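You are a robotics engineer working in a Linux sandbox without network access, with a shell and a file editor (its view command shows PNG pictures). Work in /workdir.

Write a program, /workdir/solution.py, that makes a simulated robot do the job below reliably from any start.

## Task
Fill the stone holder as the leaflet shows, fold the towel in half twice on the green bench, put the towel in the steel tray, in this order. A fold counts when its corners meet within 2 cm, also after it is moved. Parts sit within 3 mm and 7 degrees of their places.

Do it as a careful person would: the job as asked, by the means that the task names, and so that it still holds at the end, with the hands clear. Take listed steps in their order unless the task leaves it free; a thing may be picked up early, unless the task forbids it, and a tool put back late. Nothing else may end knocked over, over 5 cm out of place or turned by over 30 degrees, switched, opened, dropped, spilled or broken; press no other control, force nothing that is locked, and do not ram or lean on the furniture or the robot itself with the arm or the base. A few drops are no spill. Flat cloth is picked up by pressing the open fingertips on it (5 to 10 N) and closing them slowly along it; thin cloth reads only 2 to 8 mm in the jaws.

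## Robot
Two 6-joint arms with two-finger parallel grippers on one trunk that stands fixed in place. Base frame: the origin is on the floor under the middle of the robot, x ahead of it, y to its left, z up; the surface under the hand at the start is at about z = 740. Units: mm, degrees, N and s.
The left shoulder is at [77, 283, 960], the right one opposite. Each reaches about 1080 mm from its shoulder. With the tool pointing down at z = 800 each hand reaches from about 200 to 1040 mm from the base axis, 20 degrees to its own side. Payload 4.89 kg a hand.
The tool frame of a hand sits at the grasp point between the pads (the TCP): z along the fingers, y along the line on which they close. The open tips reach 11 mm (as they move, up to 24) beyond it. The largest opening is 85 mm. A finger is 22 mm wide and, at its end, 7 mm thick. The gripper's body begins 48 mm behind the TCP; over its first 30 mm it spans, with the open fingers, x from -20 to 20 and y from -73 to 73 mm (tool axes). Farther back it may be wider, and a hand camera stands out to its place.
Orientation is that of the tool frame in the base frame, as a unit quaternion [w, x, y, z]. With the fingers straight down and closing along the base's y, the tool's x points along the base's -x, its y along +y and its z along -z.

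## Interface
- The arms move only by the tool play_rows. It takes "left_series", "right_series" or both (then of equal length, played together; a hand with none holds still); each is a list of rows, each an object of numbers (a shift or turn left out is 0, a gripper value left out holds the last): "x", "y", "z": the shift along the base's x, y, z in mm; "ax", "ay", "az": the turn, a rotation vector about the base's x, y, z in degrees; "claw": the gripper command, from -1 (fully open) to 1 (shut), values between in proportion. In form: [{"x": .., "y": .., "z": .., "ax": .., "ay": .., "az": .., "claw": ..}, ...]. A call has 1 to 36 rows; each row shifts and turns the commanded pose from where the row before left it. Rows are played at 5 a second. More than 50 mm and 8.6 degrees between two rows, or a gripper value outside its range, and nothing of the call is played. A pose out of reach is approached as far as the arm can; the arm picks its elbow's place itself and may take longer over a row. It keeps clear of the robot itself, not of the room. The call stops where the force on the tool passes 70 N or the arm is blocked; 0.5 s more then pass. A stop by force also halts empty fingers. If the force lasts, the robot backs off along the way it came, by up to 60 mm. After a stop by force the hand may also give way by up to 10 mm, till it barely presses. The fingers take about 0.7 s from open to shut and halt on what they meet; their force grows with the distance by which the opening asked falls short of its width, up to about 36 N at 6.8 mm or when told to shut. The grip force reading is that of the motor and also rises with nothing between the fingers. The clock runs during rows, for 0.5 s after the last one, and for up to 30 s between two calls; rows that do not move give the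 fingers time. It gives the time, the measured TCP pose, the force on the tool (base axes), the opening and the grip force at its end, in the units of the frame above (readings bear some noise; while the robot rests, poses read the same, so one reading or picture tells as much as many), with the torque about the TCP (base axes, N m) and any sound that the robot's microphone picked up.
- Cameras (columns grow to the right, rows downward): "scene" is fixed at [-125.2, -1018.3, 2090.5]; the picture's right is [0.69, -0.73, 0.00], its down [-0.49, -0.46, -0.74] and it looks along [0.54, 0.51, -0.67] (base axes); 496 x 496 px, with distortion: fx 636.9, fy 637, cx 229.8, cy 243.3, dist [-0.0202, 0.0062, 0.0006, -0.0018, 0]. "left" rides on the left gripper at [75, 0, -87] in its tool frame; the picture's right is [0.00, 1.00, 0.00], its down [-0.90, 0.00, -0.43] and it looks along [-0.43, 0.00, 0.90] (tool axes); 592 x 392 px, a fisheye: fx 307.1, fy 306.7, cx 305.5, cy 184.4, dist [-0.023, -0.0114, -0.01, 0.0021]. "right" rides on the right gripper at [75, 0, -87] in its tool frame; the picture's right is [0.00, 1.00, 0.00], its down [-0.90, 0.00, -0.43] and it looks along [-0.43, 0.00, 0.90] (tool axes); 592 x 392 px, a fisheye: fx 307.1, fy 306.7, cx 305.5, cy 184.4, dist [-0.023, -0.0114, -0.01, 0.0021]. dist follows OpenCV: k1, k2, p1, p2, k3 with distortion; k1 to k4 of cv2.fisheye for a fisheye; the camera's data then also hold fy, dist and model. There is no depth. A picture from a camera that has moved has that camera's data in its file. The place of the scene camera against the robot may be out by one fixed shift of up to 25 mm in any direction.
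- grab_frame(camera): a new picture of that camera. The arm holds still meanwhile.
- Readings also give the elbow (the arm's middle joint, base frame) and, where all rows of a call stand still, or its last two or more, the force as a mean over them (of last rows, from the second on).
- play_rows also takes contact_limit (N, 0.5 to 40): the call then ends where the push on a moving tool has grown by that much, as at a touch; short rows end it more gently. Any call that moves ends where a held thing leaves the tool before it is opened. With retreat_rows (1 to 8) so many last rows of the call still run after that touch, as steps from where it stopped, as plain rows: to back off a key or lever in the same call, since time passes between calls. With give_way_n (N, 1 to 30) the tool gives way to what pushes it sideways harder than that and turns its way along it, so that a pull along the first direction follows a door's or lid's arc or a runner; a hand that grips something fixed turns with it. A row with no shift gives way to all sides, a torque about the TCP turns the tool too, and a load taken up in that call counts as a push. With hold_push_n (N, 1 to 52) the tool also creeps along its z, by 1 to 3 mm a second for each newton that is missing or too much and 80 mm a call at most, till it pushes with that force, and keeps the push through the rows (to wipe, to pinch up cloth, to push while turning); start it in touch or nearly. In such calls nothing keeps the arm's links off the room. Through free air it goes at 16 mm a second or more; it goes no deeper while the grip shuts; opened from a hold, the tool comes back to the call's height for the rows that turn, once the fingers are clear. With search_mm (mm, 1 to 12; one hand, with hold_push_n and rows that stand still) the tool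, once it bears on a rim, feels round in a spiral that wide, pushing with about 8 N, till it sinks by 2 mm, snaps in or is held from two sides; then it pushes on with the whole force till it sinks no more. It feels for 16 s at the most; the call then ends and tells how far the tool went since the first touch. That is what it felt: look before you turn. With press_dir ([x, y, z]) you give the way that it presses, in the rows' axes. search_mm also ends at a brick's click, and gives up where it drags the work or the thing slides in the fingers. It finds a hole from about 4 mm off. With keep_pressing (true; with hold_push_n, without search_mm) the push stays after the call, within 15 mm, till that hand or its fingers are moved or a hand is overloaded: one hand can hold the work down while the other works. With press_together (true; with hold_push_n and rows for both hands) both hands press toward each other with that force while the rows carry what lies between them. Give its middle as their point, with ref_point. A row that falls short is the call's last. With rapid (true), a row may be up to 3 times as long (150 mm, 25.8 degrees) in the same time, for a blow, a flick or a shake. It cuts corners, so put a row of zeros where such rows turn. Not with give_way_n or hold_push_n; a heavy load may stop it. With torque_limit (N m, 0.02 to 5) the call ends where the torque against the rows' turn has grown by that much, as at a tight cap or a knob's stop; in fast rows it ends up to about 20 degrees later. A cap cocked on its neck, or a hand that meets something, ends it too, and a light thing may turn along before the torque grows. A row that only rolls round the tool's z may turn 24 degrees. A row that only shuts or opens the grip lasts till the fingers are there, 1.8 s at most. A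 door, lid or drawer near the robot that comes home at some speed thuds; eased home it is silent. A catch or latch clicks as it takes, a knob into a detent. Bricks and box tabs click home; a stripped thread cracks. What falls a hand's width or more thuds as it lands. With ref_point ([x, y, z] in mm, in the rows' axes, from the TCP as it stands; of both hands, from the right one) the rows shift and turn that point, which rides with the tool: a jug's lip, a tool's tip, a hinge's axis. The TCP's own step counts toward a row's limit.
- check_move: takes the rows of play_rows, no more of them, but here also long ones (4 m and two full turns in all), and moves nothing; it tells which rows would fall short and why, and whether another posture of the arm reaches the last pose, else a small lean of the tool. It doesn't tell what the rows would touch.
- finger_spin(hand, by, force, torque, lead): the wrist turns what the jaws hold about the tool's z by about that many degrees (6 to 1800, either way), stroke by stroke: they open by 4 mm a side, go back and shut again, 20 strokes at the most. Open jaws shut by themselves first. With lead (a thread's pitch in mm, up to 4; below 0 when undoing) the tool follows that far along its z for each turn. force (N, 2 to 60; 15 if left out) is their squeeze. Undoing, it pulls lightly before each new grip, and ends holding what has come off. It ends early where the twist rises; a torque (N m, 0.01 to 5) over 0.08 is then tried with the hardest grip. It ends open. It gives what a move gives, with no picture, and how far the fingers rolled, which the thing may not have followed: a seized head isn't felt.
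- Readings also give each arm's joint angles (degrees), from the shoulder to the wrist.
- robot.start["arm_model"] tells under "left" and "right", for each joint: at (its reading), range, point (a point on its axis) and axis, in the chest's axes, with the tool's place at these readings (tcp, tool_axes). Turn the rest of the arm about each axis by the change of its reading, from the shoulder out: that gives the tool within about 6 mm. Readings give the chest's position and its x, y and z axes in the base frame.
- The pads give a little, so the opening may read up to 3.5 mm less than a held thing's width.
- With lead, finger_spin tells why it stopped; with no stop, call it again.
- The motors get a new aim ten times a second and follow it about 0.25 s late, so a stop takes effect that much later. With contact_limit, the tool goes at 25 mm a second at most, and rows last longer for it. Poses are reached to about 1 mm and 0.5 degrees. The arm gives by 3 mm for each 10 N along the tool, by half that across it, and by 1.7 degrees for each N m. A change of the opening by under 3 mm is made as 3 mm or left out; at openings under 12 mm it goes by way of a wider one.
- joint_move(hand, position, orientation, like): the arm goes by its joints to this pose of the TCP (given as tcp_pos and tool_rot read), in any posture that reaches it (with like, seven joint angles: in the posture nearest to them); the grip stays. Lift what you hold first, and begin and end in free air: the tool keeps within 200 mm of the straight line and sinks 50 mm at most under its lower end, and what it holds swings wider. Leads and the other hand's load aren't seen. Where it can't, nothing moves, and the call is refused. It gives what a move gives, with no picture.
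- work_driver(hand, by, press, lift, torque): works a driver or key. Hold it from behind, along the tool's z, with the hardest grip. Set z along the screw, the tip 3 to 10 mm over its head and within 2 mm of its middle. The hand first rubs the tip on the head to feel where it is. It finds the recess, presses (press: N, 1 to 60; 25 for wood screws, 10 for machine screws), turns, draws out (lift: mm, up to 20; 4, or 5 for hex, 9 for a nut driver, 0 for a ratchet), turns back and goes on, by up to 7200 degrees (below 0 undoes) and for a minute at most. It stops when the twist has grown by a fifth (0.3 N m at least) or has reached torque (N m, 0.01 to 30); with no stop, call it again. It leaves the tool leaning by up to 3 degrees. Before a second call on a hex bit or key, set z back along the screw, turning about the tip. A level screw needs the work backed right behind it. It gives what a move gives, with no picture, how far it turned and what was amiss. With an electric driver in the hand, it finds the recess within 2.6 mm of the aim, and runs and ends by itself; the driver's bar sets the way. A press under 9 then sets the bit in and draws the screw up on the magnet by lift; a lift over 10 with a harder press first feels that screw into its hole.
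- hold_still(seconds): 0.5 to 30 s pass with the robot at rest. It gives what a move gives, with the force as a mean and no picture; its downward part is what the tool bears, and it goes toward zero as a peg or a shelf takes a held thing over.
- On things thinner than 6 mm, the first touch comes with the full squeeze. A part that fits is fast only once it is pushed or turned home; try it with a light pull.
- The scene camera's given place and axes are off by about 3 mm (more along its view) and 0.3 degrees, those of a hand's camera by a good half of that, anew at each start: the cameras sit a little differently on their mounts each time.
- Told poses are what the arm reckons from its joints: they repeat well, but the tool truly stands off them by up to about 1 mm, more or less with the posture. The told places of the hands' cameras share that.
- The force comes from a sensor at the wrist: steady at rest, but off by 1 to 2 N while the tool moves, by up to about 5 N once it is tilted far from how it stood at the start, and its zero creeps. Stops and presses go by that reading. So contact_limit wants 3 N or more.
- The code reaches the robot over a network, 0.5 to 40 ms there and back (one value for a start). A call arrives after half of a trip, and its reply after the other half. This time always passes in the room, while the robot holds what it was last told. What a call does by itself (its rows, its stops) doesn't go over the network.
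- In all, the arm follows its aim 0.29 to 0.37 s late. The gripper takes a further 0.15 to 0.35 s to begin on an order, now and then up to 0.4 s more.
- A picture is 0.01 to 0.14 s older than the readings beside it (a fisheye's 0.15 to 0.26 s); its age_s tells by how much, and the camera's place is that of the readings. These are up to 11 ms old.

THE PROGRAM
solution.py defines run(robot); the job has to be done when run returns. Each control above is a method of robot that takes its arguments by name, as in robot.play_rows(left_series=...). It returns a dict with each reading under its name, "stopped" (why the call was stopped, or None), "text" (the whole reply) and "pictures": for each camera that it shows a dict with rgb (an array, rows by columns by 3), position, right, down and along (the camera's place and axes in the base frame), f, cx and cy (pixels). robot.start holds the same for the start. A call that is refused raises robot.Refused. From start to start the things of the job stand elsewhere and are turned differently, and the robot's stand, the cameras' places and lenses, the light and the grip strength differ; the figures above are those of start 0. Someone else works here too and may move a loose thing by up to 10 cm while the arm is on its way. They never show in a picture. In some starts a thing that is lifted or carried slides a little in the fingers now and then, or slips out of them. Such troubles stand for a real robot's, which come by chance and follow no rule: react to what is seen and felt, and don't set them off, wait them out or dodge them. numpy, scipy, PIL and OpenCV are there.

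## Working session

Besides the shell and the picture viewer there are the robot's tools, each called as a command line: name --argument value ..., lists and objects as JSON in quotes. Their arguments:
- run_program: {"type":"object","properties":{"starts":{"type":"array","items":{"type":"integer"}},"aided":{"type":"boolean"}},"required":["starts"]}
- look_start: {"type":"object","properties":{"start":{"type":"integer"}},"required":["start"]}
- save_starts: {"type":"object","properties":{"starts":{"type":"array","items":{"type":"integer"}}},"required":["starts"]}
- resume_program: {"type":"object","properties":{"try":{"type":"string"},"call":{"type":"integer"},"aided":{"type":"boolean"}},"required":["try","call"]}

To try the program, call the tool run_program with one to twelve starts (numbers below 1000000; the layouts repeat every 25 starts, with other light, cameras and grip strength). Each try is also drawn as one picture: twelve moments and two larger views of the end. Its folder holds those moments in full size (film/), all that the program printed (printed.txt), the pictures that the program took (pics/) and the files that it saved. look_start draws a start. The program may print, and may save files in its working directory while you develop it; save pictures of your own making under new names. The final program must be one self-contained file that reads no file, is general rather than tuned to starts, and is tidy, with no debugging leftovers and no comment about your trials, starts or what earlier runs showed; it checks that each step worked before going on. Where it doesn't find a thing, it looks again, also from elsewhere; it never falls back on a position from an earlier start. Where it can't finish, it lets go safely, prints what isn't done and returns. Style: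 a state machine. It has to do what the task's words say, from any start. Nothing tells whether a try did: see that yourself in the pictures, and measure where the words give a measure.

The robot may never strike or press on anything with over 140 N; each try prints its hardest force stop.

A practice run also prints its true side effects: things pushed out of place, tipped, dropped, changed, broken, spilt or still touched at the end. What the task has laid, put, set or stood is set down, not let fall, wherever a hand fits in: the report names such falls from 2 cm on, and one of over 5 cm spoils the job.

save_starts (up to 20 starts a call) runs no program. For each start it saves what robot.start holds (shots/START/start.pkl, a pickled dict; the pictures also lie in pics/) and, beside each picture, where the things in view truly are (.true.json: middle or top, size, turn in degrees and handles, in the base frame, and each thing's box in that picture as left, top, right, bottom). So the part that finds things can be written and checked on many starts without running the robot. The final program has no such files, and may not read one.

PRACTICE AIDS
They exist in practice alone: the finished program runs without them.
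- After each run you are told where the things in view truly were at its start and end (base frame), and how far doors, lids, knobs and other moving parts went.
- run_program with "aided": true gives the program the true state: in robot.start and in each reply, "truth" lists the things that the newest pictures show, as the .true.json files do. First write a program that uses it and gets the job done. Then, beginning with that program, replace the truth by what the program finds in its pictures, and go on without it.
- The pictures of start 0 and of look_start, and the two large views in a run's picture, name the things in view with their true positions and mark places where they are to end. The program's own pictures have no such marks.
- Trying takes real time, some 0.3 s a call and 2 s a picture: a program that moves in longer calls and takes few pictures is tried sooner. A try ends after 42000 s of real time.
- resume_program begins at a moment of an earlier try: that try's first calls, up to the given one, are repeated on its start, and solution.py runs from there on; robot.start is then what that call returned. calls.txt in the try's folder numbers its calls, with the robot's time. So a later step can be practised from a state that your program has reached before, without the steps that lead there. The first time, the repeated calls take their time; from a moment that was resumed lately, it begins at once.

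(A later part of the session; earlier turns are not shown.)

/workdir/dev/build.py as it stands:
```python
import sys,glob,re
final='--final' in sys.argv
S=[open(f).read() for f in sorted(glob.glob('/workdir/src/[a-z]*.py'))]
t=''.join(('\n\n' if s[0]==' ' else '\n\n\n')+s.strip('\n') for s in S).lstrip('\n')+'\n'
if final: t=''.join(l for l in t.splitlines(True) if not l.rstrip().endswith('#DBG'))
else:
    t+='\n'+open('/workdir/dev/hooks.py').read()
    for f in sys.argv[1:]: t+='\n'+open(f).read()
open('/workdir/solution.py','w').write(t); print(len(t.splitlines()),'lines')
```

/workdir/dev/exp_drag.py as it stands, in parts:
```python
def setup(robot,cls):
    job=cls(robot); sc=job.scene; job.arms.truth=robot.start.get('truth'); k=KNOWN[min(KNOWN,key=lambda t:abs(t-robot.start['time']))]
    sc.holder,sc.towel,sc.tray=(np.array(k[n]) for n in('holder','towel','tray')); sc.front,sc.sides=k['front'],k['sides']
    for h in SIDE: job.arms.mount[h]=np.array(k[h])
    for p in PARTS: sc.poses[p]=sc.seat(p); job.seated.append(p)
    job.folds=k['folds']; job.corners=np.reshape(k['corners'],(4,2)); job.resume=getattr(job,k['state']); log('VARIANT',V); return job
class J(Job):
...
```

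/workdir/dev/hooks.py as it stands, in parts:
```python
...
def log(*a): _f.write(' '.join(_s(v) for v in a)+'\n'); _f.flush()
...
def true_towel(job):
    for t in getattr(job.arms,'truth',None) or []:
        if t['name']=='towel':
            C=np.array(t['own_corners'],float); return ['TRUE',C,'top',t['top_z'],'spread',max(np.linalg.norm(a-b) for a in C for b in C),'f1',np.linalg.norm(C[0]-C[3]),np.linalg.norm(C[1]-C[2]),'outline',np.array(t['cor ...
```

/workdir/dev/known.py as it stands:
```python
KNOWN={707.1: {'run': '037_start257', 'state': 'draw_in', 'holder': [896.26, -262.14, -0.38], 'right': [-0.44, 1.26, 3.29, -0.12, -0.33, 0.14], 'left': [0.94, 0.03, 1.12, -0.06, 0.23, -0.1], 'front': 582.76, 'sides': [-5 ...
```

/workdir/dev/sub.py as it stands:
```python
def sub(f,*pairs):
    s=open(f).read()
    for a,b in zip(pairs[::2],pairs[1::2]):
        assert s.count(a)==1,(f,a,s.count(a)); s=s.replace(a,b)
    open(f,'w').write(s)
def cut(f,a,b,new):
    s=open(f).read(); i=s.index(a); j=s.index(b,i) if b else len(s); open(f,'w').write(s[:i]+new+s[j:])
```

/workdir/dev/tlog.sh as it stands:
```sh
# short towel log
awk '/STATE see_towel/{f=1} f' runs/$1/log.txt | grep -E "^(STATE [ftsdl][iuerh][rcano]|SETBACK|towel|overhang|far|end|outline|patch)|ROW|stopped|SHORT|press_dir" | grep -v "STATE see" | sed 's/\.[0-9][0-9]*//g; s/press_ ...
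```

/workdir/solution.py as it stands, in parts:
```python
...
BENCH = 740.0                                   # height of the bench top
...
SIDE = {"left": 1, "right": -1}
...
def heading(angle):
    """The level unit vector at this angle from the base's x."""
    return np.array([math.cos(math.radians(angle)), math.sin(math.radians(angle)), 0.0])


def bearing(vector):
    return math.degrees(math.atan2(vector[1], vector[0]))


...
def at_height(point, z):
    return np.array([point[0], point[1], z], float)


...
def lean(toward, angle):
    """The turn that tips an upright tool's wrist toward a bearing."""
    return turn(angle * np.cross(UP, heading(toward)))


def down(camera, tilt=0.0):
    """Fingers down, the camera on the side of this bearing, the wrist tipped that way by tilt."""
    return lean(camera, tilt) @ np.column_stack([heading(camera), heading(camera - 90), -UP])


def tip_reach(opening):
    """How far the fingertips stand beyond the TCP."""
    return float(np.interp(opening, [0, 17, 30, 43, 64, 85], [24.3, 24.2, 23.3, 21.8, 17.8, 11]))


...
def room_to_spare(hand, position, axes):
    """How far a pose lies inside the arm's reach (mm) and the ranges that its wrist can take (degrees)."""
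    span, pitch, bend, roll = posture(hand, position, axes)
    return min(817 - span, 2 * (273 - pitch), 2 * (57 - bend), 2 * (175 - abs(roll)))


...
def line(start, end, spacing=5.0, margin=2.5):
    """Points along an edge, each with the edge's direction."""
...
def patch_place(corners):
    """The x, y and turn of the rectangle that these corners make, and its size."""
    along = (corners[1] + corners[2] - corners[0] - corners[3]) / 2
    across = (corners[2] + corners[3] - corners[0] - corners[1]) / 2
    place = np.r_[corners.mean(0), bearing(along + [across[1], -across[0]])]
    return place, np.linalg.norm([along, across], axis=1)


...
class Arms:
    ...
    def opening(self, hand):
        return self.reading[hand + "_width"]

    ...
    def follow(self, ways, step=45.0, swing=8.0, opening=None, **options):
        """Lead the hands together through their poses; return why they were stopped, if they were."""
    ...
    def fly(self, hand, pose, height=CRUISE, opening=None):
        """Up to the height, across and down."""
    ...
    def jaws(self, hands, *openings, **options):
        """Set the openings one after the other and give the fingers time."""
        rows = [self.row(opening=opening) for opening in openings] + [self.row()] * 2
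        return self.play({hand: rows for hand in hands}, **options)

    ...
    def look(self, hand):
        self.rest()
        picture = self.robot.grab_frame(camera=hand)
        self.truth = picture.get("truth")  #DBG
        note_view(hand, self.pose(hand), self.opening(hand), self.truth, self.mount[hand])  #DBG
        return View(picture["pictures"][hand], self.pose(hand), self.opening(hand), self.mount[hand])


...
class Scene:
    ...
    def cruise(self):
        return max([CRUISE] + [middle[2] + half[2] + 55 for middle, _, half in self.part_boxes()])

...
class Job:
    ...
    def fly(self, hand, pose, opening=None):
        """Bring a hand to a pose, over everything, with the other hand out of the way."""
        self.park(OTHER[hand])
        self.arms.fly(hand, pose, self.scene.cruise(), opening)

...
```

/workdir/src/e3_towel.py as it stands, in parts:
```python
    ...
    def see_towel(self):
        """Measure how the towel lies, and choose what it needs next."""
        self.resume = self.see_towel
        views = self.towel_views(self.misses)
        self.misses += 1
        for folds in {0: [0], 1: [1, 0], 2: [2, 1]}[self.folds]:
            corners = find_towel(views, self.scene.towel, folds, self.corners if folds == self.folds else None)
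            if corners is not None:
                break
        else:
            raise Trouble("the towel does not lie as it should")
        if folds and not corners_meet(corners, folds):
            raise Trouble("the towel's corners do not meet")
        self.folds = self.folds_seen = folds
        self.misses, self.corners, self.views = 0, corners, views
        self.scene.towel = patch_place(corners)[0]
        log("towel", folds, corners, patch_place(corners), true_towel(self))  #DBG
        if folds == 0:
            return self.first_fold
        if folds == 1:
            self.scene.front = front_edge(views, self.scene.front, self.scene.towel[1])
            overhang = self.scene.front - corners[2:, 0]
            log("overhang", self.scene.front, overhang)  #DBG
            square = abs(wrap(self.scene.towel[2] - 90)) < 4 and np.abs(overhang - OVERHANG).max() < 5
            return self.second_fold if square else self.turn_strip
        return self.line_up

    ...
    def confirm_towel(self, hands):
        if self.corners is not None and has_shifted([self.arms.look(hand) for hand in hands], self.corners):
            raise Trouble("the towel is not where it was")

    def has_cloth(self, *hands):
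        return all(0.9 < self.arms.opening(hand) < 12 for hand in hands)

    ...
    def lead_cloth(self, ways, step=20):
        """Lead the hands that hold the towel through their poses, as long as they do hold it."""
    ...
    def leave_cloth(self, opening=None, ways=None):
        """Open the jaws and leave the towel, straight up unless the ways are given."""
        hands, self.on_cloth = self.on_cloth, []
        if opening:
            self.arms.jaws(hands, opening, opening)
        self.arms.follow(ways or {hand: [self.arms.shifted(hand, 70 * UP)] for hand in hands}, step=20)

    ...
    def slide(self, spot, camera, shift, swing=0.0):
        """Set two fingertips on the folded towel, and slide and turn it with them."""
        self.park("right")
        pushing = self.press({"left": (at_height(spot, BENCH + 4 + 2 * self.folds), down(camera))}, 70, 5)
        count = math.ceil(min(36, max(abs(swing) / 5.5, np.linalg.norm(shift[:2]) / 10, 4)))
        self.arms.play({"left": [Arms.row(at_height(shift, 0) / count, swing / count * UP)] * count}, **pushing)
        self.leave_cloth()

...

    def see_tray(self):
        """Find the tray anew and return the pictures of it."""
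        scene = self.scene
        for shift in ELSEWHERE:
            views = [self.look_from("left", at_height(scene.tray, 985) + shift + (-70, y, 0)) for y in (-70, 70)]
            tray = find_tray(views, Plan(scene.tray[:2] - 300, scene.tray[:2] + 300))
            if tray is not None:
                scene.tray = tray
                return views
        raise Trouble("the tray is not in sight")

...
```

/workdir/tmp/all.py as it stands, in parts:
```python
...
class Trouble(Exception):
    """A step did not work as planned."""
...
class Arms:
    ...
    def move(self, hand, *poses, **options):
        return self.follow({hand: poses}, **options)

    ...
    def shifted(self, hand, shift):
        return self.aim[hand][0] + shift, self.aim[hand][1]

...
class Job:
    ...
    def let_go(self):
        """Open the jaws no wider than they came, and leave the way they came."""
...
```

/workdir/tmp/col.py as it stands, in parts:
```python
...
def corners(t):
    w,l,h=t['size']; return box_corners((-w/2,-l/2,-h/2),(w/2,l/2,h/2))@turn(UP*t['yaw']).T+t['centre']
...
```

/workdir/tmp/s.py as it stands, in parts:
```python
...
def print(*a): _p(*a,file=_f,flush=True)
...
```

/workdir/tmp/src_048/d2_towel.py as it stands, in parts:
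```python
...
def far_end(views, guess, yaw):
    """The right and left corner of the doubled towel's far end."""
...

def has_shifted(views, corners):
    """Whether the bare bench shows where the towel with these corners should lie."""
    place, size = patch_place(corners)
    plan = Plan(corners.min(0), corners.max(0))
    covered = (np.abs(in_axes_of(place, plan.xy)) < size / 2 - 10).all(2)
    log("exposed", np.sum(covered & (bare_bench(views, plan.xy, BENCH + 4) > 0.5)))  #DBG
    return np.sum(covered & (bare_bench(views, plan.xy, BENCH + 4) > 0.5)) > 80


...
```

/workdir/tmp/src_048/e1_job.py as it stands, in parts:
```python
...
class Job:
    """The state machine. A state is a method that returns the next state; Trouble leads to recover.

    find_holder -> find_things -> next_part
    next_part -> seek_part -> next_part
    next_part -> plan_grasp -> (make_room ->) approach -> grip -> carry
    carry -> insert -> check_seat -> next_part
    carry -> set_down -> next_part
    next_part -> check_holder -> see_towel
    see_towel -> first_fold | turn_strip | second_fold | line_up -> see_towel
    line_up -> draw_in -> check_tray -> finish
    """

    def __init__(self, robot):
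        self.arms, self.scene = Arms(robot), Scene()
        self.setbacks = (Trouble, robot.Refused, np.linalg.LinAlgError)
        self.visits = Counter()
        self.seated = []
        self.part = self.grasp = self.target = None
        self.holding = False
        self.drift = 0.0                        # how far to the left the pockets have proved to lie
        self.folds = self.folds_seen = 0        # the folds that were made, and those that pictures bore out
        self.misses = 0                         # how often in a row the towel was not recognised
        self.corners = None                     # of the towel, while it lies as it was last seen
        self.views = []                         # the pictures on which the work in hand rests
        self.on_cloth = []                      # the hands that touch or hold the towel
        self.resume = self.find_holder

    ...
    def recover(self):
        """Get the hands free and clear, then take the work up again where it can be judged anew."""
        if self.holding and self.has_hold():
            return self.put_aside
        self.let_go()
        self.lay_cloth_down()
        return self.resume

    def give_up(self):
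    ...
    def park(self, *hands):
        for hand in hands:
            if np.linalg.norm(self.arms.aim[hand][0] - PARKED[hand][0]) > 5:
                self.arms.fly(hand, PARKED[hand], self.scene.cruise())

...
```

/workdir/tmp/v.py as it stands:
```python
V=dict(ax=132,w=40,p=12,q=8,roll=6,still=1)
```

```bash
cd /workdir; for r in 051_start421 051_start460 051_start450; do echo == $r; awk '/STATE second_fold/{f=1} /STATE line_up/{exit} f' runs/$r/log.txt | grep -vE "^VIEW|^patch" | sed 's/play //; s/\.[0-9]\([ \]]\)/\1/g' | cut -c1-330 | awk '/STATE see_towel/{s=1} !(s && /^(left|right):/)' | tail -n +4 | head -24; done
```

```text
== 051_start421
exposed 0
right:[[510.3 -31.2 757.1] 49.6 [-0.5 -0.2 3.1]] left:[[511.7 120.3 758.2] 50 [0 1.1 2.4]] 2    819.7
right:[[565 -30.3 759.3] 49.6 [-0.9 0.5 2.4]] left:[[566.8 121.3 760.3] 50 [-0.7 0.9 1.7]] 4    821.2
left:[[565.5 121.3 762.9] 2.4 [-5.2 1.3 8.2]] right:[[565 -30.1 759.8] 10.4 [-1 0.4 2.9]] 7    829.3
right:[[470 -33.1 787.6] 10.4 [-0.2 0.3 2.8]] left:[[472.1 119.4 788.8] 2.4 [0 0.8 1.7]] 7    831.4
right:[[622 -29.1 886] 0 [0.1 -0.9 1.3]] left:[[615 122 887.2] 2.4 [-1.4 0.1 -0.6]] 15  stopped in row 10 (right hand): the held thing left the tool; the commanded pose is now th  834
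SETBACK the towel slipped or was caught
STATE recover None
left:[[615 122.2 781.1] 2.4 [-1.6 0.2 1.1]] right:[[622.1 -29.4 780.6] 0 [-0.7 -0.2 1.9]] 3 contact_limit:6   839
left:[[615 122.2 781.1] 35.6 [-1.4 0.3 0.6]] right:[[622.1 -29.4 780.6] 36 [-0.2 -0.5 1.9]] 4    841
left:[[614.8 122.4 850.9] 35.6 [-1 0.3 0.2]] right:[[622.2 -29.6 850.5] 36 [-0.5 -1.3 2.6]] 4    842.6
STATE see_towel None
outline 2 [1.87 1.71 2.5 2.34]
towel 2 [[782.37 -39.82] [780.83 140.59] [617.87 138.27] [619.39 -40.89]] [[700.11 49.54 90.54] [179.79 162.98]] None
== 051_start460
exposed 0
right:[[507 -28 757] 50.4 [2.8 -3.9 1.3]] left:[[507.3 124.9 757.8] 49.9 [-0.5 -1.2 1.3]] 2    834.6
right:[[561.6 -25.8 760.1] 50.4 [2 -3.8 0.4]] left:[[562.1 126.7 761] 49.9 [-0.5 -1.1 1.3]] 4    836
left:[[562.3 126.7 763.3] 2.4 [0.6 -1.4 5.8]] right:[[561 -26.3 760.2] 10.8 [2.6 -3.3 1.8]] 7    844.2
right:[[466.5 -29.2 787.8] 10.8 [2.9 -4 0.4]] left:[[466.6 123.9 788.7] 2.4 [0.2 -1.2 1.2]] 7    846.2
right:[[577.4 -25.3 861.9] 0.4 [0.6 -1.6 0.4]] left:[[572.9 127.1 863.6] 2.4 [-0.1 -0.7 1]] 15  stopped in row 8 (right hand): the held thing left the tool; the commanded pose is now the  848.3
SETBACK the towel slipped or was caught
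STATE recover None
left:[[573.1 126.8 782.1] 2.4 [0.4 -0.7 1.2]] right:[[577.5 -25.5 780] 0.4 [1 -1.6 1.3]] 2 contact_limit:6   852.2
left:[[573.1 126.8 782.1] 35.6 [0.3 -0.8 1.4]] right:[[577.5 -25.5 780.1] 35.6 [1.1 -1.5 1]] 4    854.2
left:[[573.1 126.9 851.8] 35.6 [-0.1 -0.7 1.2]] right:[[577.5 -25.5 850.2] 35.6 [1.5 -1.6 0.5]] 4    855.6
STATE see_towel None
outline 2 [2.51 1.45 4.06 2.98]
towel 2 [[775.04 -33.28] [774.32 146.93] [611.39 142.62] [612.1 -34.43]] [[693.21 55.46 90.58] [178.63 162.96]] None
== 051_start450
exposed 0
right:[[559.5 -32.7 756.3] 49.5 [0 -1.1 1.4]] left:[[559.2 118.9 758.2] 49.2 [0.8 1.3 2]] 2    815.4
right:[[614.3 -30.7 758.9] 49.5 [-0.1 -0.9 0.7]] left:[[614.6 121.1 760.5] 49.2 [0.3 1.6 1.4]] 4    816.9
left:[[614.7 121.1 762.7] 2.4 [0.6 0.9 6]] right:[[614 -31 761.3] 2.4 [-3 -0.9 5.9]] 7    820.5
right:[[519.6 -34 787.4] 2.4 [0.5 -1.3 0.8]] left:[[519.8 118.3 789.2] 2.4 [1.1 0.6 1.7]] 7    822.6
right:[[753.2 -26.8 848.8] 2.4 [0.2 1.3 0.1]] left:[[744.4 123.6 851] 2.4 [-0.7 0.1 1]] 16    826.5
far [[840.03 -28.62] [829.68 153.75]] None
right:[[828.8 -10.5 775] 2.4 [0 3.2 1.7]] left:[[816.1 143.1 775.9] 2.4 [-0.8 -2.8 1.4]] 6    829.5
left:[[815.5 143.8 776.1] 20.4 [-0.4 -0.4 1.2]] right:[[828.7 -10.9 774.6] 20.4 [0.2 1 -0.1]] 4    831.4
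right:[[799.7 -12.1 878.7] 20.4 [0.2 0.3 0.7]] left:[[787 142.8 880.1] 20.4 [-0.3 0.3 0.6]] 8    833.6
STATE see_towel None
outline 2 [2.37 1.61 1.19 3.83]
towel 2 [[845.63 -26.84] [838.4 157.86] [677.76 150.12] [688.04 -30.47]] [[762.46 62.66 92.42] [182.85 159.22]] None
```

```bash
cd /workdir && cat > tmp/t45.py <<'E'
import re,glob,numpy as np
for f in sorted(glob.glob('runs/04[5678]_start*/log.txt')+glob.glob('runs/051*/log.txt')):
    L=open(f).read().split('\n')
    for i,l in enumerate(L):
        if l.startswith('STATE second_fold'):
            oh=[x for x in L[:i] if x.startswith('overhang')][-1]
            tw=[x for x in L[:i] if x.startswith('towel 1')][-1]
            P=[x for x in L[i:i+30] if x.startswith('play left') and 'right' in x][0]
            g=re.findall(r'\[\[(\S+) (\S+) (\S+)\] (\S+) \[(\S+) (\S+) (\S+)\]\]',P)
            wl,wr=float(g[0][3]),float(g[1][3])
            size=re.findall(r'\[(\S+) (\S+)\]\] None',tw)
            print(f[5:17],oh[9:],'L',wl,'R',wr,'zR',g[1][2],'fR',g[1][4:],size,'<<<<' if max(wl,wr)>4 else '')
E
python3 tmp/t45.py | awk '{print}' | cut -c1-140 | (grep -E "<<<<" ; true); python3 tmp/t45.py | awk '{print $(NF>0?7:7), $9}' | sort | uniq -c | sort -rn | head; python3 tmp/t45.py | cut -c1-140 | tail -14; grep -n "play_rows" runs/051_start460/calls.txt | awk '$2>830 && $2<850'; grep -n "play_rows" runs/051_start421/calls.txt | awk '$2>815 && $2<835'
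```

```text
045_start301 577.92 [18.2 21.9] L 2.9 R 10.4 zR 759.6 fR ('0', '-0.8', '-0.2') [] <<<<
045_start308 581.98 [23.2 17.27] L 2.5 R 10.5 zR 760.7 fR ('0.6', '0.4', '-0.1') [] <<<<
045_start324 631.01 [22.95 18.72] L 2.8 R 11.2 zR 759.2 fR ('-0.9', '0.8', '3.8') [] <<<<
046_start400 630.11 [20.02 19] L 2.9 R 10.8 zR 760 fR ('1.2', '1', '3.7') [('180.64', '319.98')] <<<<
046_start402 580.06 [23.43 14.86] L 2.3 R 4.1 zR 760 fR ('-1.4', '-1.8', '-0.3') [('179.03', '318.79')] <<<<
046_start415 582.46 [22.28 16.53] L 2.4 R 11.2 zR 759.3 fR ('1.1', '-2.4', '0.1') [('180.74', '318.69')] <<<<
046_start417 631.9 [21.19 13.59] L 2.3 R 10.7 zR 759.1 fR ('-0.8', '0.1', '1.3') [('180.82', '318.8')] <<<<
046_start421 581.61 [22.98 15.48] L 2.4 R 11.2 zR 760.1 fR ('-0.4', '-0.5', '2.6') [('180.16', '319.33')] <<<<
046_start423 578.91 [20.76 23.28] L 2.5 R 7.2 zR 759.5 fR ('-0.8', '2.4', '-2.1') [('179.93', '318.59')] <<<<
047_start405 628.41 [22.63 17.82] L 2.8 R 10.8 zR 760.5 fR ('-0.9', '1.1', '1') [('179.07', '319.08')] <<<<
047_start407 582.39 [19.6 17.05] L 4.0 R 11.5 zR 759.2 fR ('-1.8', '1.8', '-2.2') [('180.58', '318.64')] <<<<
047_start416 630.84 [23.23 15.51] L 2.7 R 11.5 zR 760.3 fR ('-2.1', '-1.4', '0.4') [('180.33', '319.69')] <<<<
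047_start422 581.83 [21.29 14.22] L 2.4 R 10.8 zR 759.3 fR ('1.5', '0.8', '-0.7') [('179.67', '318.89')] <<<<
047_start429 579.29 [22.88 22.3] L 2.4 R 6.0 zR 760.2 fR ('-0.6', '-0.1', '1.9') [('179.87', '318.29')] <<<<
047_start433 581.23 [21.3 16.75] L 2.2 R 11.1 zR 760.7 fR ('0.1', '-0.2', '1.8') [('180.51', '319.95')] <<<<
048_start406 629.41 [22.75 17.31] L 2.8 R 11.2 zR 759.8 fR ('-0.8', '0.4', '1.5') [('180.72', '318.22')] <<<<
048_start416 631.83 [23.25 16.25] L 2.7 R 11.5 zR 759.5 fR ('-2.8', '-1.6', '-0.3') [('180.01', '318.57')] <<<<
048_start433 581.91 [19.5 15.43] L 2.2 R 10.7 zR 760.2 fR ('0.3', '0.3', '2.1') [('180.25', '320.07')] <<<<
048_start434 581.43 [23.5 17.51] L 2.4 R 10.3 zR 758.9 fR ('0', '-2.2', '0.9') [('181.78', '318.47')] <<<<
048_start436 580.93 [21.78 19.02] L 2.5 R 10.8 zR 759.7 fR ('0.9', '1.3', '1.2') [('180.51', '321.05')] <<<<
048_start438 580.47 [23.38 18.58] L 2.4 R 10.5 zR 759.9 fR ('1.4', '-1.3', '-1.8') [('181.33', '319.89')] <<<<
048_start439 580.99 [19.95 17.1] L 2.9 R 11.5 zR 758.9 fR ('-1.5', '-0.8', '1') [('179.52', '317.28')] <<<<
051_start421 581.66 [22.79 16.93] L 2.4 R 10.4 zR 759.8 fR ('-1', '0.4', '2.9') [('180.25', '321.03')] <<<<
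051_start452 578.4 [23.18 17.45] L 2.7 R 11.6 zR 759.8 fR ('0.8', '0.9', '1.3') [('178.94', '318.48')] <<<<
051_start458 579.58 [20.48 21.31] L 2.9 R 4.1 zR 760.8 fR ('-0.2', '0.2', '1.9') [('180.06', '320.02')] <<<<
051_start460 578.25 [22.92 18.93] L 2.4 R 10.8 zR 760.2 fR ('2.6', '-3.3', '1.8') [('181', '319.6')] <<<<
     50 R zR
048_start439 580.99 [19.95 17.1] L 2.9 R 11.5 zR 758.9 fR ('-1.5', '-0.8', '1') [('179.52', '317.28')] <<<<
048_start441 629.16 [21.81 17.9] L 3.0 R 2.2 zR 761 fR ('1.1', '-1', '4.1') [('180.17', '319.32')] 
051_start421 581.66 [22.79 16.93] L 2.4 R 10.4 zR 759.8 fR ('-1', '0.4', '2.9') [('180.25', '321.03')] <<<<
051_start437 578.57 [22.34 13.67] L 2.9 R 2.3 zR 760.6 fR ('0', '-1.6', '3.7') [('179.22', '318.3')] 
051_start450 631.65 [20.85 13.95] L 2.4 R 2.4 zR 761.3 fR ('-3', '-0.9', '5.9') [('179.1', '317.61')] 
051_start451 582.15 [20.42 16.44] L 2.3 R 2.3 zR 761.3 fR ('-5.1', '0.4', '2.1') [('180.81', '319.65')] 
051_start452 578.4 [23.18 17.45] L 2.7 R 11.6 zR 759.8 fR ('0.8', '0.9', '1.3') [('178.94', '318.48')] <<<<
051_start453 581.66 [21.85 15] L 2.5 R 2.5 zR 760.9 fR ('-1.8', '-0.7', '3.9') [('181.54', '319.86')] 
051_start454 579.32 [21.02 18.92] L 2.8 R 2.4 zR 761.3 fR ('3', '-2.1', '7.8') [('180.6', '319.79')] 
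051_start455 631.52 [18.9 16.05] L 2.4 R 2.8 zR 761.9 fR ('0.7', '1.2', '6.1') [('178.7', '318.05')] 
051_start457 581.2 [20.09 14.23] L 2.3 R 2.3 zR 761.7 fR ('-2.3', '0.9', '0.3') [('180.17', '319.09')] 
051_start458 579.58 [20.48 21.31] L 2.9 R 4.1 zR 760.8 fR ('-0.2', '0.2', '1.9') [('180.06', '320.02')] <<<<
051_start460 578.25 [22.92 18.93] L 2.4 R 10.8 zR 760.2 fR ('2.6', '-3.3', '1.8') [('181', '319.6')] <<<<
051_start461 579.09 [21.15 17.08] L 2.9 R 3.2 zR 761.2 fR ('2.6', '1.5', '-0.4') [('179.92', '318.64')] 
597:597 832.5 s play_rows
602:602 834.6 s play_rows
604:604 836.0 s play_rows
605:605 844.2 s play_rows
607:607 846.2 s play_rows
609:609 848.3 s play_rows
623:623 817.5 s play_rows
628:628 819.7 s play_rows
630:630 821.2 s play_rows
631:631 829.3 s play_rows
633:633 831.4 s play_rows
635:635 834.0 s play_rows
```

```bash
cd /workdir && cat dev/mkdrag.py; cat dev/exp_drag.py | head -50; cat dev/v.sh; cat dev/hooks.py | head -60
```

```text
"""python3 dev/mkdrag.py STATE RUN... : resume points right before STATE -> dev/known.py (keyed by time)"""
import sys,re,os,numpy as np
def nums(l): return [float(x) for x in re.findall(r'-?\d+\.?\d*',l)]
K={}
if os.path.exists('/workdir/dev/known.py'): exec(open('/workdir/dev/known.py').read()); K=KNOWN
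state=sys.argv[1]
for r in sys.argv[2:]:
    L=open(f'/workdir/runs/{r}/log.txt').read().splitlines(); m=[nums(l) for l in L if l.startswith('measured')][-2:]; t=nums([l for l in L if l.startswith('things')][-1])
    i=next(k for k,l in enumerate(L) if l.startswith('STATE '+state)); tw=nums([l for l in L[:i] if l.startswith('towel')][-1])
    lu=[nums(l) for l in L[:i] if l.startswith('line_up')]; ov=[nums(l) for l in L[:i] if l.startswith('overhang')]
    t1=nums(next(l for l in L[i:] if l.startswith('play')))[-1]
    C=[(int(l.split()[0]),float(l.split()[1])) for l in open(f'/workdir/runs/{r}/calls.txt') if l[0].isdigit()]
    n,tm=[c for c in C if c[1]<t1-.06][-1]
    K[tm]=dict(run=r,state=state,holder=m[0][:3],right=m[0][4:10],left=m[1][4:10],front=ov[-1][0] if ov else t[0],sides=t[1:3],folds=int(tw[0]),corners=tw[1:9],towel=tw[9:12],tray=lu[-1][:3] if lu else t[6:9]); print(r,'call',n,end='; ')
open('/workdir/dev/known.py','w').write(f'KNOWN={K}\n')
def setup(robot,cls):
    job=cls(robot); sc=job.scene; job.arms.truth=robot.start.get('truth'); k=KNOWN[min(KNOWN,key=lambda t:abs(t-robot.start['time']))]
    sc.holder,sc.towel,sc.tray=(np.array(k[n]) for n in('holder','towel','tray')); sc.front,sc.sides=k['front'],k['sides']
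    for h in SIDE: job.arms.mount[h]=np.array(k[h])
    for p in PARTS: sc.poses[p]=sc.seat(p); job.seated.append(p)
    job.folds=k['folds']; job.corners=np.reshape(k['corners'],(4,2)); job.resume=getattr(job,k['state']); log('VARIANT',V); return job
class J(Job):
    def peek(self,spot):
        if V.get('peek'):
            self.arms.fly('right',within_reach('right',at_height(spot,800)+190*heading(V['peek']),down(V['peek'],35)),900); self.arms.look('right')
    def draw_in(self):
        scene,arms=self.scene,self.arms
        yaw, tray = scene.towel[2], at_height(scene.tray, 0)
        course = yaw + CLOSED_CORNER; diagonal = course - scene.askew(course); ax=V['ax']; w=V['w']
        spot = at_height(self.corners[3], BENCH + 5) + V['p'] * heading(yaw - 90) + V['q'] * heading(yaw)
        out=heading(course+ax+90); out*=np.sign(out@heading(course)) or 1
        axes=lean(bearing(out),V.get('roll',0))@down(course+ax)
        self.press({'left':(spot,axes)},w,V.get('f',7)); log('before',true_towel(self))
        ws=list(np.linspace(w,V.get('last',0),2+int(w/8))[1:]); d=(w/len(ws))/2*V.get('still',0)
        arms.play({'left':[Arms.row(-d*out,opening=o) for o in ws]+[Arms.row()]*V.get('wait',3)},hold_push_n=V.get('f',7),press_dir=[0,0,-1])
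        w0=arms.opening('left'); spot=at_height(arms.pose('left')[0]+24*arms.pose('left')[1][:,2],0)
        stations = [(spot + ahead * heading(course), height, course, 0) for ahead, height in ((20, 45), (70, 60))]
        stop=V.get('stop',98)
        stations += [(tray + ahead * heading(diagonal), height, diagonal, tilt) for ahead, height, tilt in ((-30, 60, 6), (stop-40, 48, 15), (stop, 18, 15))]
        way = [within_reach("left", at_height(xy, BENCH + 1 + height), lean(toward + 180, tilt) @ down(toward + ax)) for xy, height, toward, tilt in stations]
        self.corners=None
        arms.follow({'left':way[:2]},step=15,swing=6); arms.look('left'); log('end',0,true_towel(self))
        arms.follow({'left':way[2:]},step=15,swing=6); log('reads',w0,arms.opening('left'))
        self.leave_cloth(V.get('open',26))
        self.look_from("left", at_height(scene.tray, 985) + (-70, -70, 0)); log('end',0,true_towel(self))
def run(robot): setup(robot,J).run()
cd /workdir; echo "V=dict($1)" > tmp/v.py; python3 dev/build.py dev/known.py tmp/v.py ${2:-dev/exp_drag.py} >/dev/null
import pickle as _pickle
_f=open('log.txt','w'); _V=[]; TAG=['']
def _s(a):
    if isinstance(a,dict): return ' '.join(f'{k}:{_s(v)}' for k,v in a.items())
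    if isinstance(a,(list,tuple,np.ndarray)): return '['+' '.join(_s(v) for v in a)+']'
    if isinstance(a,(float,np.floating)): return f'{a:.2f}'.rstrip('0').rstrip('.')
    return str(a)
def log(*a): _f.write(' '.join(_s(v) for v in a)+'\n'); _f.flush()
def note_view(hand,tool,opening,truth,mount=None):
    _V.append(dict(hand=hand,tool=(tool[0].tolist(),tool[1].tolist()),opening=opening,truth=truth,tag=TAG[0],mount=None if mount is None else list(map(float,mount))))
    log('VIEW',len(_V)-1,hand,TAG[0]); _pickle.dump(_V,open('views.pkl','wb'))
def true_error(job,pose):
    for t in getattr(job.arms,'truth',None) or []:
        if t['name']==job.part.name: return ['TRUE-est',np.array(t['centre'])-pose[0],'tilt',t['tilt']]
def true_towel(job):
    for t in getattr(job.arms,'truth',None) or []:
        if t['name']=='towel':
            C=np.array(t['own_corners'],float); return ['TRUE',C,'top',t['top_z'],'spread',max(np.linalg.norm(a-b) for a in C for b in C),'f1',np.linalg.norm(C[0]-C[3]),np.linalg.norm(C[1]-C[2]),'outline',np.array(t['corners'])[:,:2] if 'corners' in t else None]
```

```bash
cd /workdir && export OMP_NUM_THREADS=1; python3 dev/mkdrag.py second_fold 051_start460 051_start421 051_start452 048_start439 048_start436 048_start434 047_start416 047_start407; echo; cat > tmp/t46.py <<'E'
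exec(open('/workdir/dev/lib.py').read())
for front in (580,630):
  for mid in (-50,50,100):
    out=[]
    for tilt in (45,52,58,64):
        m=[]
        for hand,side in (('right',-1),('left',1)):
            axes=lean(180,tilt)@down(90*side,20)
            m.append(min(room_to_spare(hand,np.array([front+dx,mid+side*67,747+dz])-24*axes[:,2],axes) for dx,dz in((0,0),(-55,0),(-95,28))))
        out.append(np.round(m))
    print(front,mid,*out)
E
python3 tmp/t46.py
cat > dev/exp_grip.py <<'E'
exec(open('/workdir/dev/exp_drag.py').read().split('class J')[0]) if 0 else None
E
python3 - <<'E'
s=open('/workdir/dev/exp_drag.py').read().split('class J')[0]
open('/workdir/dev/exp_grip.py','w').write(s+'''class J(Job):
    def second_fold(self):
        arms, scene = self.arms, self.scene
        far, near, half = self.corners[:2], self.corners[[3, 2]], patch_place(self.corners)[1][1] / 2
        yaw = bearing((far - near).sum(0))
        bites = (scene.front + 0.5 - near[:, :1]) * heading(yaw)[:2]
        grips = near + bites
        def ways(line, *stations, inset=23):
            inward, found = heading(bearing(line[1] - line[0])), {}
            for (hand, side), end in zip((("right", -1), ("left", 1)), line):
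                turns = [lean(yaw + 180, tilt) @ down(yaw + 90 * side, 20) for _, _, tilt in stations]
                found[hand] = [(at_height(end, BENCH + height) + ahead * heading(yaw) - side * (inset if side<0 else 23) * inward
                                - tip_reach(0) * axes[:, 2], axes) for (ahead, height, _), axes in zip(stations, turns)]
            return found
        for hand in ("left", "right"):
            arms.fly(hand, ways(grips, (-65, 90, 32))[hand][0], scene.cruise(), opening=50)
        for v in V['tries']:
            t,i=v.get('tilt',45),v.get('inset',23); a,h=v.get('a',0),v.get('h',7)
            arms.follow(ways(grips, (-55, 4, t),inset=i),opening=50)
            arms.follow(ways(grips, (a-1, 4, t), (a, h, t),inset=i), step=20)
            if V.get('peek'): arms.look('right')
            arms.jaws(SIDE, 38, 26, 14, 0, 0); log('GRIP',v,arms.opening('right'),arms.opening('left'))
            if V.get('peek'): arms.look('right'); arms.look('left')
            arms.jaws(SIDE,44,44); arms.follow(ways(grips, (-55, 7, t),inset=i),step=20)
def run(robot): setup(robot,J).run()
''')
E
sh dev/v.sh "peek=1,tries=[{},{},dict(inset=33)]" dev/exp_grip.py; tail -3 solution.py
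```

```text
051_start460 call 594; 051_start421 call 620; 051_start452 call 629; 048_start439 call 502; 048_start436 call 496; 048_start434 call 502; 047_start416 call 593; 047_start407 call 436; 
580 -50 [71. 94.] [44. 73.] [24. 55.] [ 6. 39.]
580 50 [94. 71.] [73. 44.] [55. 24.] [39.  6.]
580 100 [98. 61.] [86. 31.] [70.  9.] [ 54. -11.]
630 -50 [ 86. 104.] [60. 82.] [40. 64.] [22. 48.]
630 50 [104.  86.] [82. 60.] [64. 40.] [48. 22.]
630 100 [104.  79.] [94. 51.] [77. 29.] [61. 10.]
            if V.get('peek'): arms.look('right'); arms.look('left')
            arms.jaws(SIDE,44,44); arms.follow(ways(grips, (-55, 7, t),inset=i),step=20)
def run(robot): setup(robot,J).run()
```

resume_program --try "051_start460" --call 594

```text
start 460: the program ran to its end; ended at 875 s after 43 calls; force stops 0; side effects: none; picture: runs/052_start460/film.png
truly, at the start (base frame, mm): coarse water stone middle [675.0, -160.0, 765.0], turned 101.0 degrees; medium water stone middle [702.0, -96.0, 765.0], turned 86.0 degrees; fine water stone middle [691.0, -465.0, 765.0], turned 103.0 degrees; leather strop middle [683.0, -358.0, 763.0], turned -99.0 degrees; long slip stone middle [685.0, -271.0, 762.0], turned -9.0 degrees; short slip stone middle [746.0, -269.0, 762.0], turned -167.0 degrees; rubbing stone middle [765.0, 474.0, 767.0], turned 109.0 degrees; polishing bar middle [741.0, 613.0, 770.0], turned 74.0 degrees; honing oil flask middle [746.0, 388.0, 790.0], turned 36.0 degrees; towel middle [805.0, 80.0, 742.0], its own corners [[628.0, 236.0, 741.0], [628.0, -76.0, 741.0], [983.0, -75.0, 741.0], [983.0, 236.0, 742.0]], 96% lying open; green bench top [935.0, 80.0, 740.0], turned -90.0 degrees; cloth tray top [945.0, 387.0, 744.0],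 turned -94.0 degrees; steel tray middle [945.0, 387.0, 751.0], turned -94.0 degrees
truly, at the end (base frame, mm): coarse water stone middle [895.0, -151.0, 773.0], turned 90.0 degrees; medium water stone middle [896.0, -199.0, 773.0], turned 90.0 degrees; fine water stone middle [895.0, -244.0, 773.0], turned 90.0 degrees; leather strop middle [896.0, -286.0, 771.0], turned -90.0 degrees; long slip stone middle [933.0, -325.0, 770.0], turned -90.0 degrees; short slip stone middle [845.0, -325.0, 770.0], turned -90.0 degrees; rubbing stone middle [836.0, -370.0, 775.0], turned 90.0 degrees; polishing bar middle [894.0, -369.0, 778.0], turned 90.0 degrees; honing oil flask middle [951.0, -370.0, 798.0], turned 40.0 degrees; towel middle [721.0, 57.0, 741.0], its own corners [[565.0, 136.0, 741.0], [875.0, 146.0, 742.0], [876.0, 148.0, 743.0], [560.0, 138.0, 743.0]], 51% lying open; green bench top [935.0, 80.0, 740.0], turned -90.0 degrees; cloth tray top [945.0, 387.0, 744.0], turned -94.0 degrees
```

```bash
cd /workdir && grep GRIP runs/052_start460/log.txt; ls runs/052_start460/pics/*.png | tr '\n' ' '; python3 - <<'E'
import cv2,glob,numpy as np
P=sorted(glob.glob('/workdir/runs/052_start460/pics/*.png'),key=lambda p:int(p.split('/')[-1].split('_')[0]))
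P=[p for p in P if not p.split('/')[-1].startswith('000')][-9:]
I=[cv2.resize(cv2.imread(p)[130:350,170:440],None,fx=1.3,fy=1.3,interpolation=cv2.INTER_CUBIC) for p in P]
cv2.imwrite('/workdir/tmp/o.png',np.vstack([np.hstack(I[i:i+3]) for i in (0,3,6)]))
E
```

```text
GRIP  2.4 2.4
GRIP  2 2.4
GRIP inset:33 2 2.4
runs/052_start460/pics/649_right.png runs/052_start460/pics/652_right.png runs/052_start460/pics/653_left.png runs/052_start460/pics/662_right.png runs/052_start460/pics/665_right.png runs/052_start460/pics/666_left.png runs/052_start460/pics/675_right.png runs/052_start460/pics/678_right.png runs/052_start460/pics/679_left.png 
```

View /workdir/tmp/o.png

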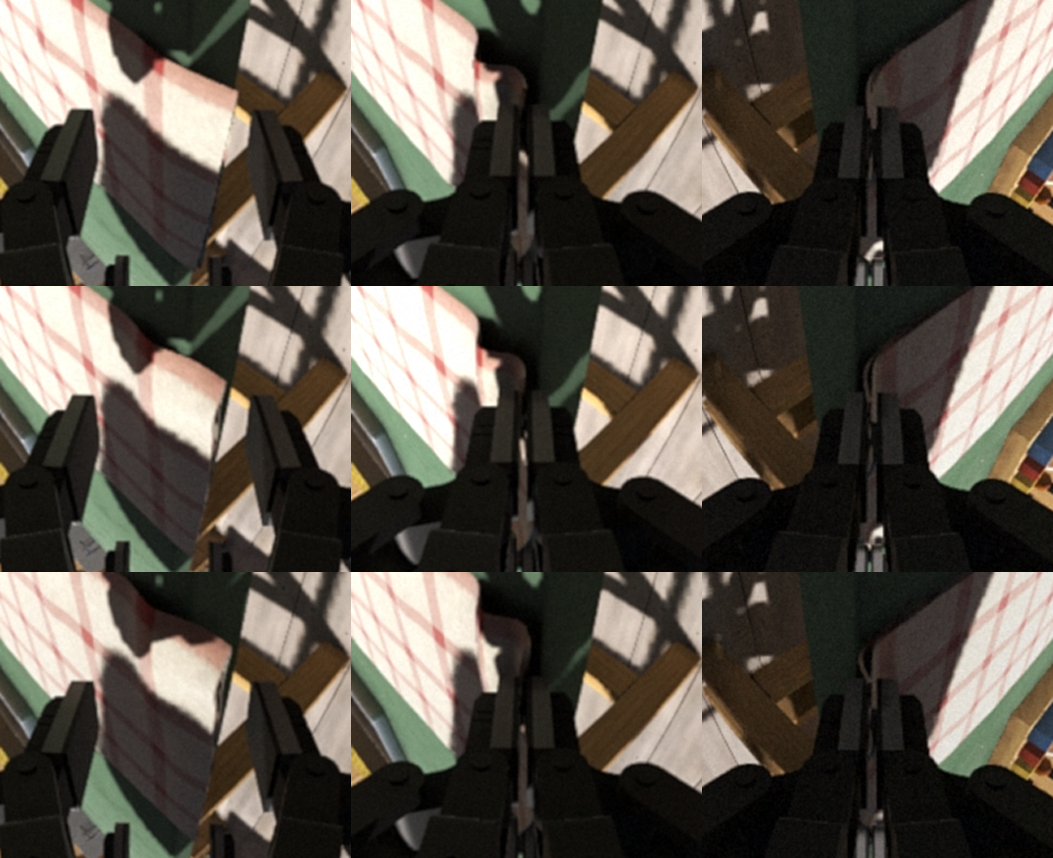

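```bash
cd /workdir && export OMP_NUM_THREADS=1; python3 - <<'E'
exec(open('dev/sub.py').read())
sub('src/d2_towel.py','''def has_shifted(views''','''class Strip:
    """The doubled towel with its near end over the bench's edge, and the hands' ways for folding it."""

    DRAWN_BACK = 96.0                           # brings its far end within reach

    def __init__(self, corners, front):
        far, near = corners[:2], corners[[3, 2]]
        self.yaw = bearing((far - near).sum(0))
        self.ahead = heading(self.yaw)[:2]
        self.half = patch_place(corners)[1][1] / 2
        self.bites = np.minimum(front + 0.5 - near[:, :1], 17.5) * self.ahead
        self.flap = self.half - self.bites[:, 0].mean()
        self.grips, self.far = near + self.bites, far - self.DRAWN_BACK * self.ahead

    def ways(self, line, *stations):
        """Each hand's poses at stations (ahead, height, tilt), given from a line across the towel, right to left."""
        inward, found = heading(bearing(line[1] - line[0])), {}
        for (hand, side), end in zip((("right", -1), ("left", 1)), line):
            turns = [lean(self.yaw + 180, tilt) @ down(self.yaw + 90 * side, 20) for _, _, tilt in stations]
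            found[hand] = [(at_height(end + ahead * self.ahead, BENCH + height) - side * 23 * inward
                            - tip_reach(0) * axes[:, 2], axes) for (ahead, height, _), axes in zip(stations, turns)]
        return found


def has_shifted(views''')
f='src/e3_towel.py'
cut(f,'    def second_fold(self):','    def see_tray','''    def grip_end(self):
        """Take the overhanging end by its faces, a hand at each corner."""
        arms, strip = self.arms, Strip(self.corners, self.scene.front)
        for hand in SIDE:
            arms.fly(hand, strip.ways(strip.grips, (-65, 90, 32))[hand][0], self.scene.cruise(), opening=50)
        self.confirm_towel(SIDE)
        arms.follow(strip.ways(strip.grips, (-55, 4, 45)))
        arms.follow(strip.ways(strip.grips, (-1, 4, 45), (0, 7, 45)), step=20)
        self.on_cloth = list(SIDE)
        arms.jaws(SIDE, 38, 26, 14, 0, 0)
        for hand in 2 * list(SIDE):
            if arms.opening(hand) > 5:          # cloth that stands on edge between the pads is not held well
                arms.move(hand, arms.shifted(hand, at_height(-strip.ahead, 2)), opening=38)
                arms.jaws([hand], 38, 26, 14, 0, 0)
        if not self.has_cloth(*SIDE):
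            self.leave_cloth(44, strip.ways(strip.grips, (-55, 7, 45), (-65, 90, 32)))
            raise Trouble("the fingers did not catch the towel's end")
        self.strip, self.corners = strip, None
        return self.second_fold

    def second_fold(self):
        """Draw the held end back, and fold it over onto the far end."""
        strip, flap = self.strip, self.strip.flap
        self.lead_cloth(strip.ways(strip.grips, (-15, 22, 45), (1 - strip.DRAWN_BACK, 35, 45)))
        self.lead_cloth(strip.ways(strip.far - strip.bites,
                                   (-1.55 * flap, 80, 27), (-flap, flap - 10, 7), (-0.5 * flap, 90, -7)))
        far = far_end([self.arms.look(hand) for hand in SIDE], strip.far, strip.yaw)
        log("far", far, true_towel(self))  #DBG
        home = far - strip.bites + 5 * heading(strip.yaw + 90)[:2] + 2 * strip.ahead
        self.lead_cloth(strip.ways(home, (-20, 41, -12), (0, 16, -12)))
        self.folds, self.strip = 2, None
        self.scene.towel = np.r_[far.mean(0) - strip.half / 2 * strip.ahead, strip.yaw + 90]
        self.leave_cloth(20, strip.ways(home, (25, 36, -6), (25, 60, 0), (-20, 120, 10)))
        return self.see_towel

    def unfold(self):
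        """Undo a second fold that was broken off: lead the end back, and slide the towel onto the bench again."""
        strip, self.strip = self.strip, None
        self.arms.follow(strip.ways(strip.far - strip.bites, (-1.55 * strip.flap, 80, 27)), step=20, swing=6)
        self.arms.follow(strip.ways(strip.grips, (-strip.DRAWN_BACK, 35, 45)), step=20, swing=6)
        self.leave_cloth(44, strip.ways(strip.grips, (-125, 50, 45), (-110, 120, 32)))
        self.slide(strip.far.mean(0) - 100 * strip.ahead, strip.yaw + 180, strip.DRAWN_BACK * strip.ahead)
        return self.see_towel

''')
sub(f,"return self.second_fold if square else","return self.grip_end if square else")
f='src/e1_job.py'
sub(f,'''            return self.put_aside
        self.let_go()
''','''            return self.put_aside
        if self.strip:
            return self.unfold
        self.let_go()
''','''        self.on_cloth = [] ''','''        self.strip = None                       # the doubled towel, while its end is held
        self.on_cloth = [] ''','''    see_towel -> first_fold | turn_strip | second_fold | line_up -> see_towel
''','''    see_towel -> first_fold | turn_strip | line_up -> see_towel
    see_towel -> grip_end -> second_fold -> (unfold ->) see_towel
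''')
s=open('/workdir/dev/exp_drag.py').read().split('class J')[0].replace("job.resume=getattr(job,k['state'])","job.resume=job.start_here")
open('/workdir/dev/exp_grip.py','w').write(s+'''class J(Job):
    def start_here(self):
        self.resume=self.see_towel; arms=self.arms; self.folds_seen=1
        if V['at']=='before': return self.grip_end
        strip=Strip(self.corners,self.scene.front); self.on_cloth=list(SIDE)
        strip.bites=(self.scene.front+.5-self.corners[[3,2]][:,:1])*strip.ahead; strip.grips=self.corners[[3,2]]+strip.bites
        self.strip,self.corners=strip,None
        if V['at']=='slipped': return self.recover
        for hand in 2 * list(SIDE):
            if arms.opening(hand) > 5:
                arms.move(hand, arms.shifted(hand, at_height(-strip.ahead, 2)), opening=38)
                arms.jaws([hand], 38, 26, 14, 0, 0); log('REGRIP',arms.opening(hand))
        return self.second_fold
    def line_up(self): self.park(*SIDE)
def run(robot): setup(robot,J).run()
''')
E
python3 - <<'E'
exec(open('/workdir/dev/known.py').read())
print({t:(k['run'],k['state']) for t,k in KNOWN.items() if k['state']=='second_fold' and k['run']>'046'})
E
python3 - <<'E'
exec(open('/workdir/dev/sub.py').read())
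sub('/workdir/dev/exp_grip.py',"k=KNOWN[min(KNOWN,key=lambda t:abs(t-robot.start['time']))]","k=[k for k in KNOWN.values() if k['run']==V['run']][-1]")
E
sh dev/v.sh "at='slipped',run='051_start460'" dev/exp_grip.py
```

```text
{824.5: ('051_start460', 'second_fold'), 809.3: ('051_start421', 'second_fold'), 837.4: ('051_start452', 'second_fold'), 959.3: ('048_start439', 'second_fold'), 950.6: ('048_start436', 'second_fold'), 960.8: ('048_start434', 'second_fold'), 911.0: ('047_start416', 'second_fold'), 679.0: ('047_start407', 'second_fold')}
```

resume_program --try "051_start460" --call 609

```text
start 460: the program ran to its end; ended at 959 s after 107 calls; force stops 0; side effects: none; picture: runs/053_start460/film.png
truly, at the start (base frame, mm): coarse water stone middle [675.0, -160.0, 765.0], turned 101.0 degrees; medium water stone middle [702.0, -96.0, 765.0], turned 86.0 degrees; fine water stone middle [691.0, -465.0, 765.0], turned 103.0 degrees; leather strop middle [683.0, -358.0, 763.0], turned -99.0 degrees; long slip stone middle [685.0, -271.0, 762.0], turned -9.0 degrees; short slip stone middle [746.0, -269.0, 762.0], turned -167.0 degrees; rubbing stone middle [765.0, 474.0, 767.0], turned 109.0 degrees; polishing bar middle [741.0, 613.0, 770.0], turned 74.0 degrees; honing oil flask middle [746.0, 388.0, 790.0], turned 36.0 degrees; towel middle [805.0, 80.0, 742.0], its own corners [[628.0, 236.0, 741.0], [628.0, -76.0, 741.0], [983.0, -75.0, 741.0], [983.0, 236.0, 742.0]], 96% lying open; green bench top [935.0, 80.0, 740.0], turned -90.0 degrees; cloth tray top [945.0, 387.0, 744.0], turned -94.0 degrees; steel tray middle [945.0, 387.0, 751.0], turned -94.0 degrees
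truly, at the end (base frame, mm): coarse water stone middle [895.0, -151.0, 773.0], turned 90.0 degrees; medium water stone middle [896.0, -199.0, 773.0], turned 90.0 degrees; fine water stone middle [895.0, -244.0, 773.0], turned 90.0 degrees; leather strop middle [896.0, -286.0, 771.0], turned -90.0 degrees; long slip stone middle [933.0, -325.0, 770.0], turned -90.0 degrees; short slip stone middle [845.0, -325.0, 770.0], turned -90.0 degrees; rubbing stone middle [836.0, -370.0, 775.0], turned 90.0 degrees; polishing bar middle [894.0, -369.0, 778.0], turned 90.0 degrees; honing oil flask middle [951.0, -370.0, 798.0], turned 40.0 degrees; towel middle [709.0, 58.0, 743.0], its own corners [[778.0, 145.0, 747.0], [787.0, 142.0, 742.0], [789.0, 143.0, 743.0], [781.0, 148.0, 744.0]], 27% lying open; green bench top [935.0, 80.0, 740.0], turned -90.0 degrees; cloth tray top [945.0, 387.0, 744.0], turned -94.0 degrees; wax tin middle [780.0, -800.0, 752.0], turned -90.0 degrees
```

```bash
cd /workdir; grep -E "^(STATE|SETBACK|towel|overhang|outline|REGRIP)|hold_push" runs/053_start460/log.txt | sed 's/\.[0-9][0-9]*//g' | cut -c1-150; sh dev/v.sh "at='slipped',run='051_start421'" dev/exp_grip.py
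```

```text
STATE start_here None
STATE recover None
STATE unfold None
play left:[[681 54 758] 70 [-0 0 4]] 9 hold_push_n:5 press_dir:[0 0 -1]   867
play left:[[777 57 757] 70 [-1 -0 4]] 10 hold_push_n:5 press_dir:[0 0 -1]   870
STATE see_towel None
outline 1 [0 0 1 0]
towel 1 [[843 -27] [843 153] [525 152] [524 -28]] [[684 62 90] [180 318]] None
overhang 577 [52 52]
STATE turn_strip None
play left:[[684 63 757] 70 [-0 0 4]] 9 hold_push_n:6 press_dir:[0 0 -1]   893
play left:[[718 50 758] 70 [0 -0 5]] 4 hold_push_n:6 press_dir:[0 0 -1]   895
STATE see_towel None
outline 1 [0 1 0 1]
towel 1 [[876 -38] [873 142] [555 141] [557 -39]] [[715 51 90] [180 318]] None
overhang 577 [22 20]
STATE grip_end None
STATE second_fold None
STATE see_towel None
outline 2 [3 1 2 2]
towel 2 [[784 -34] [786 151] [625 146] [626 -34]] [[705 57 90] [183 159]] None
STATE line_up None
```

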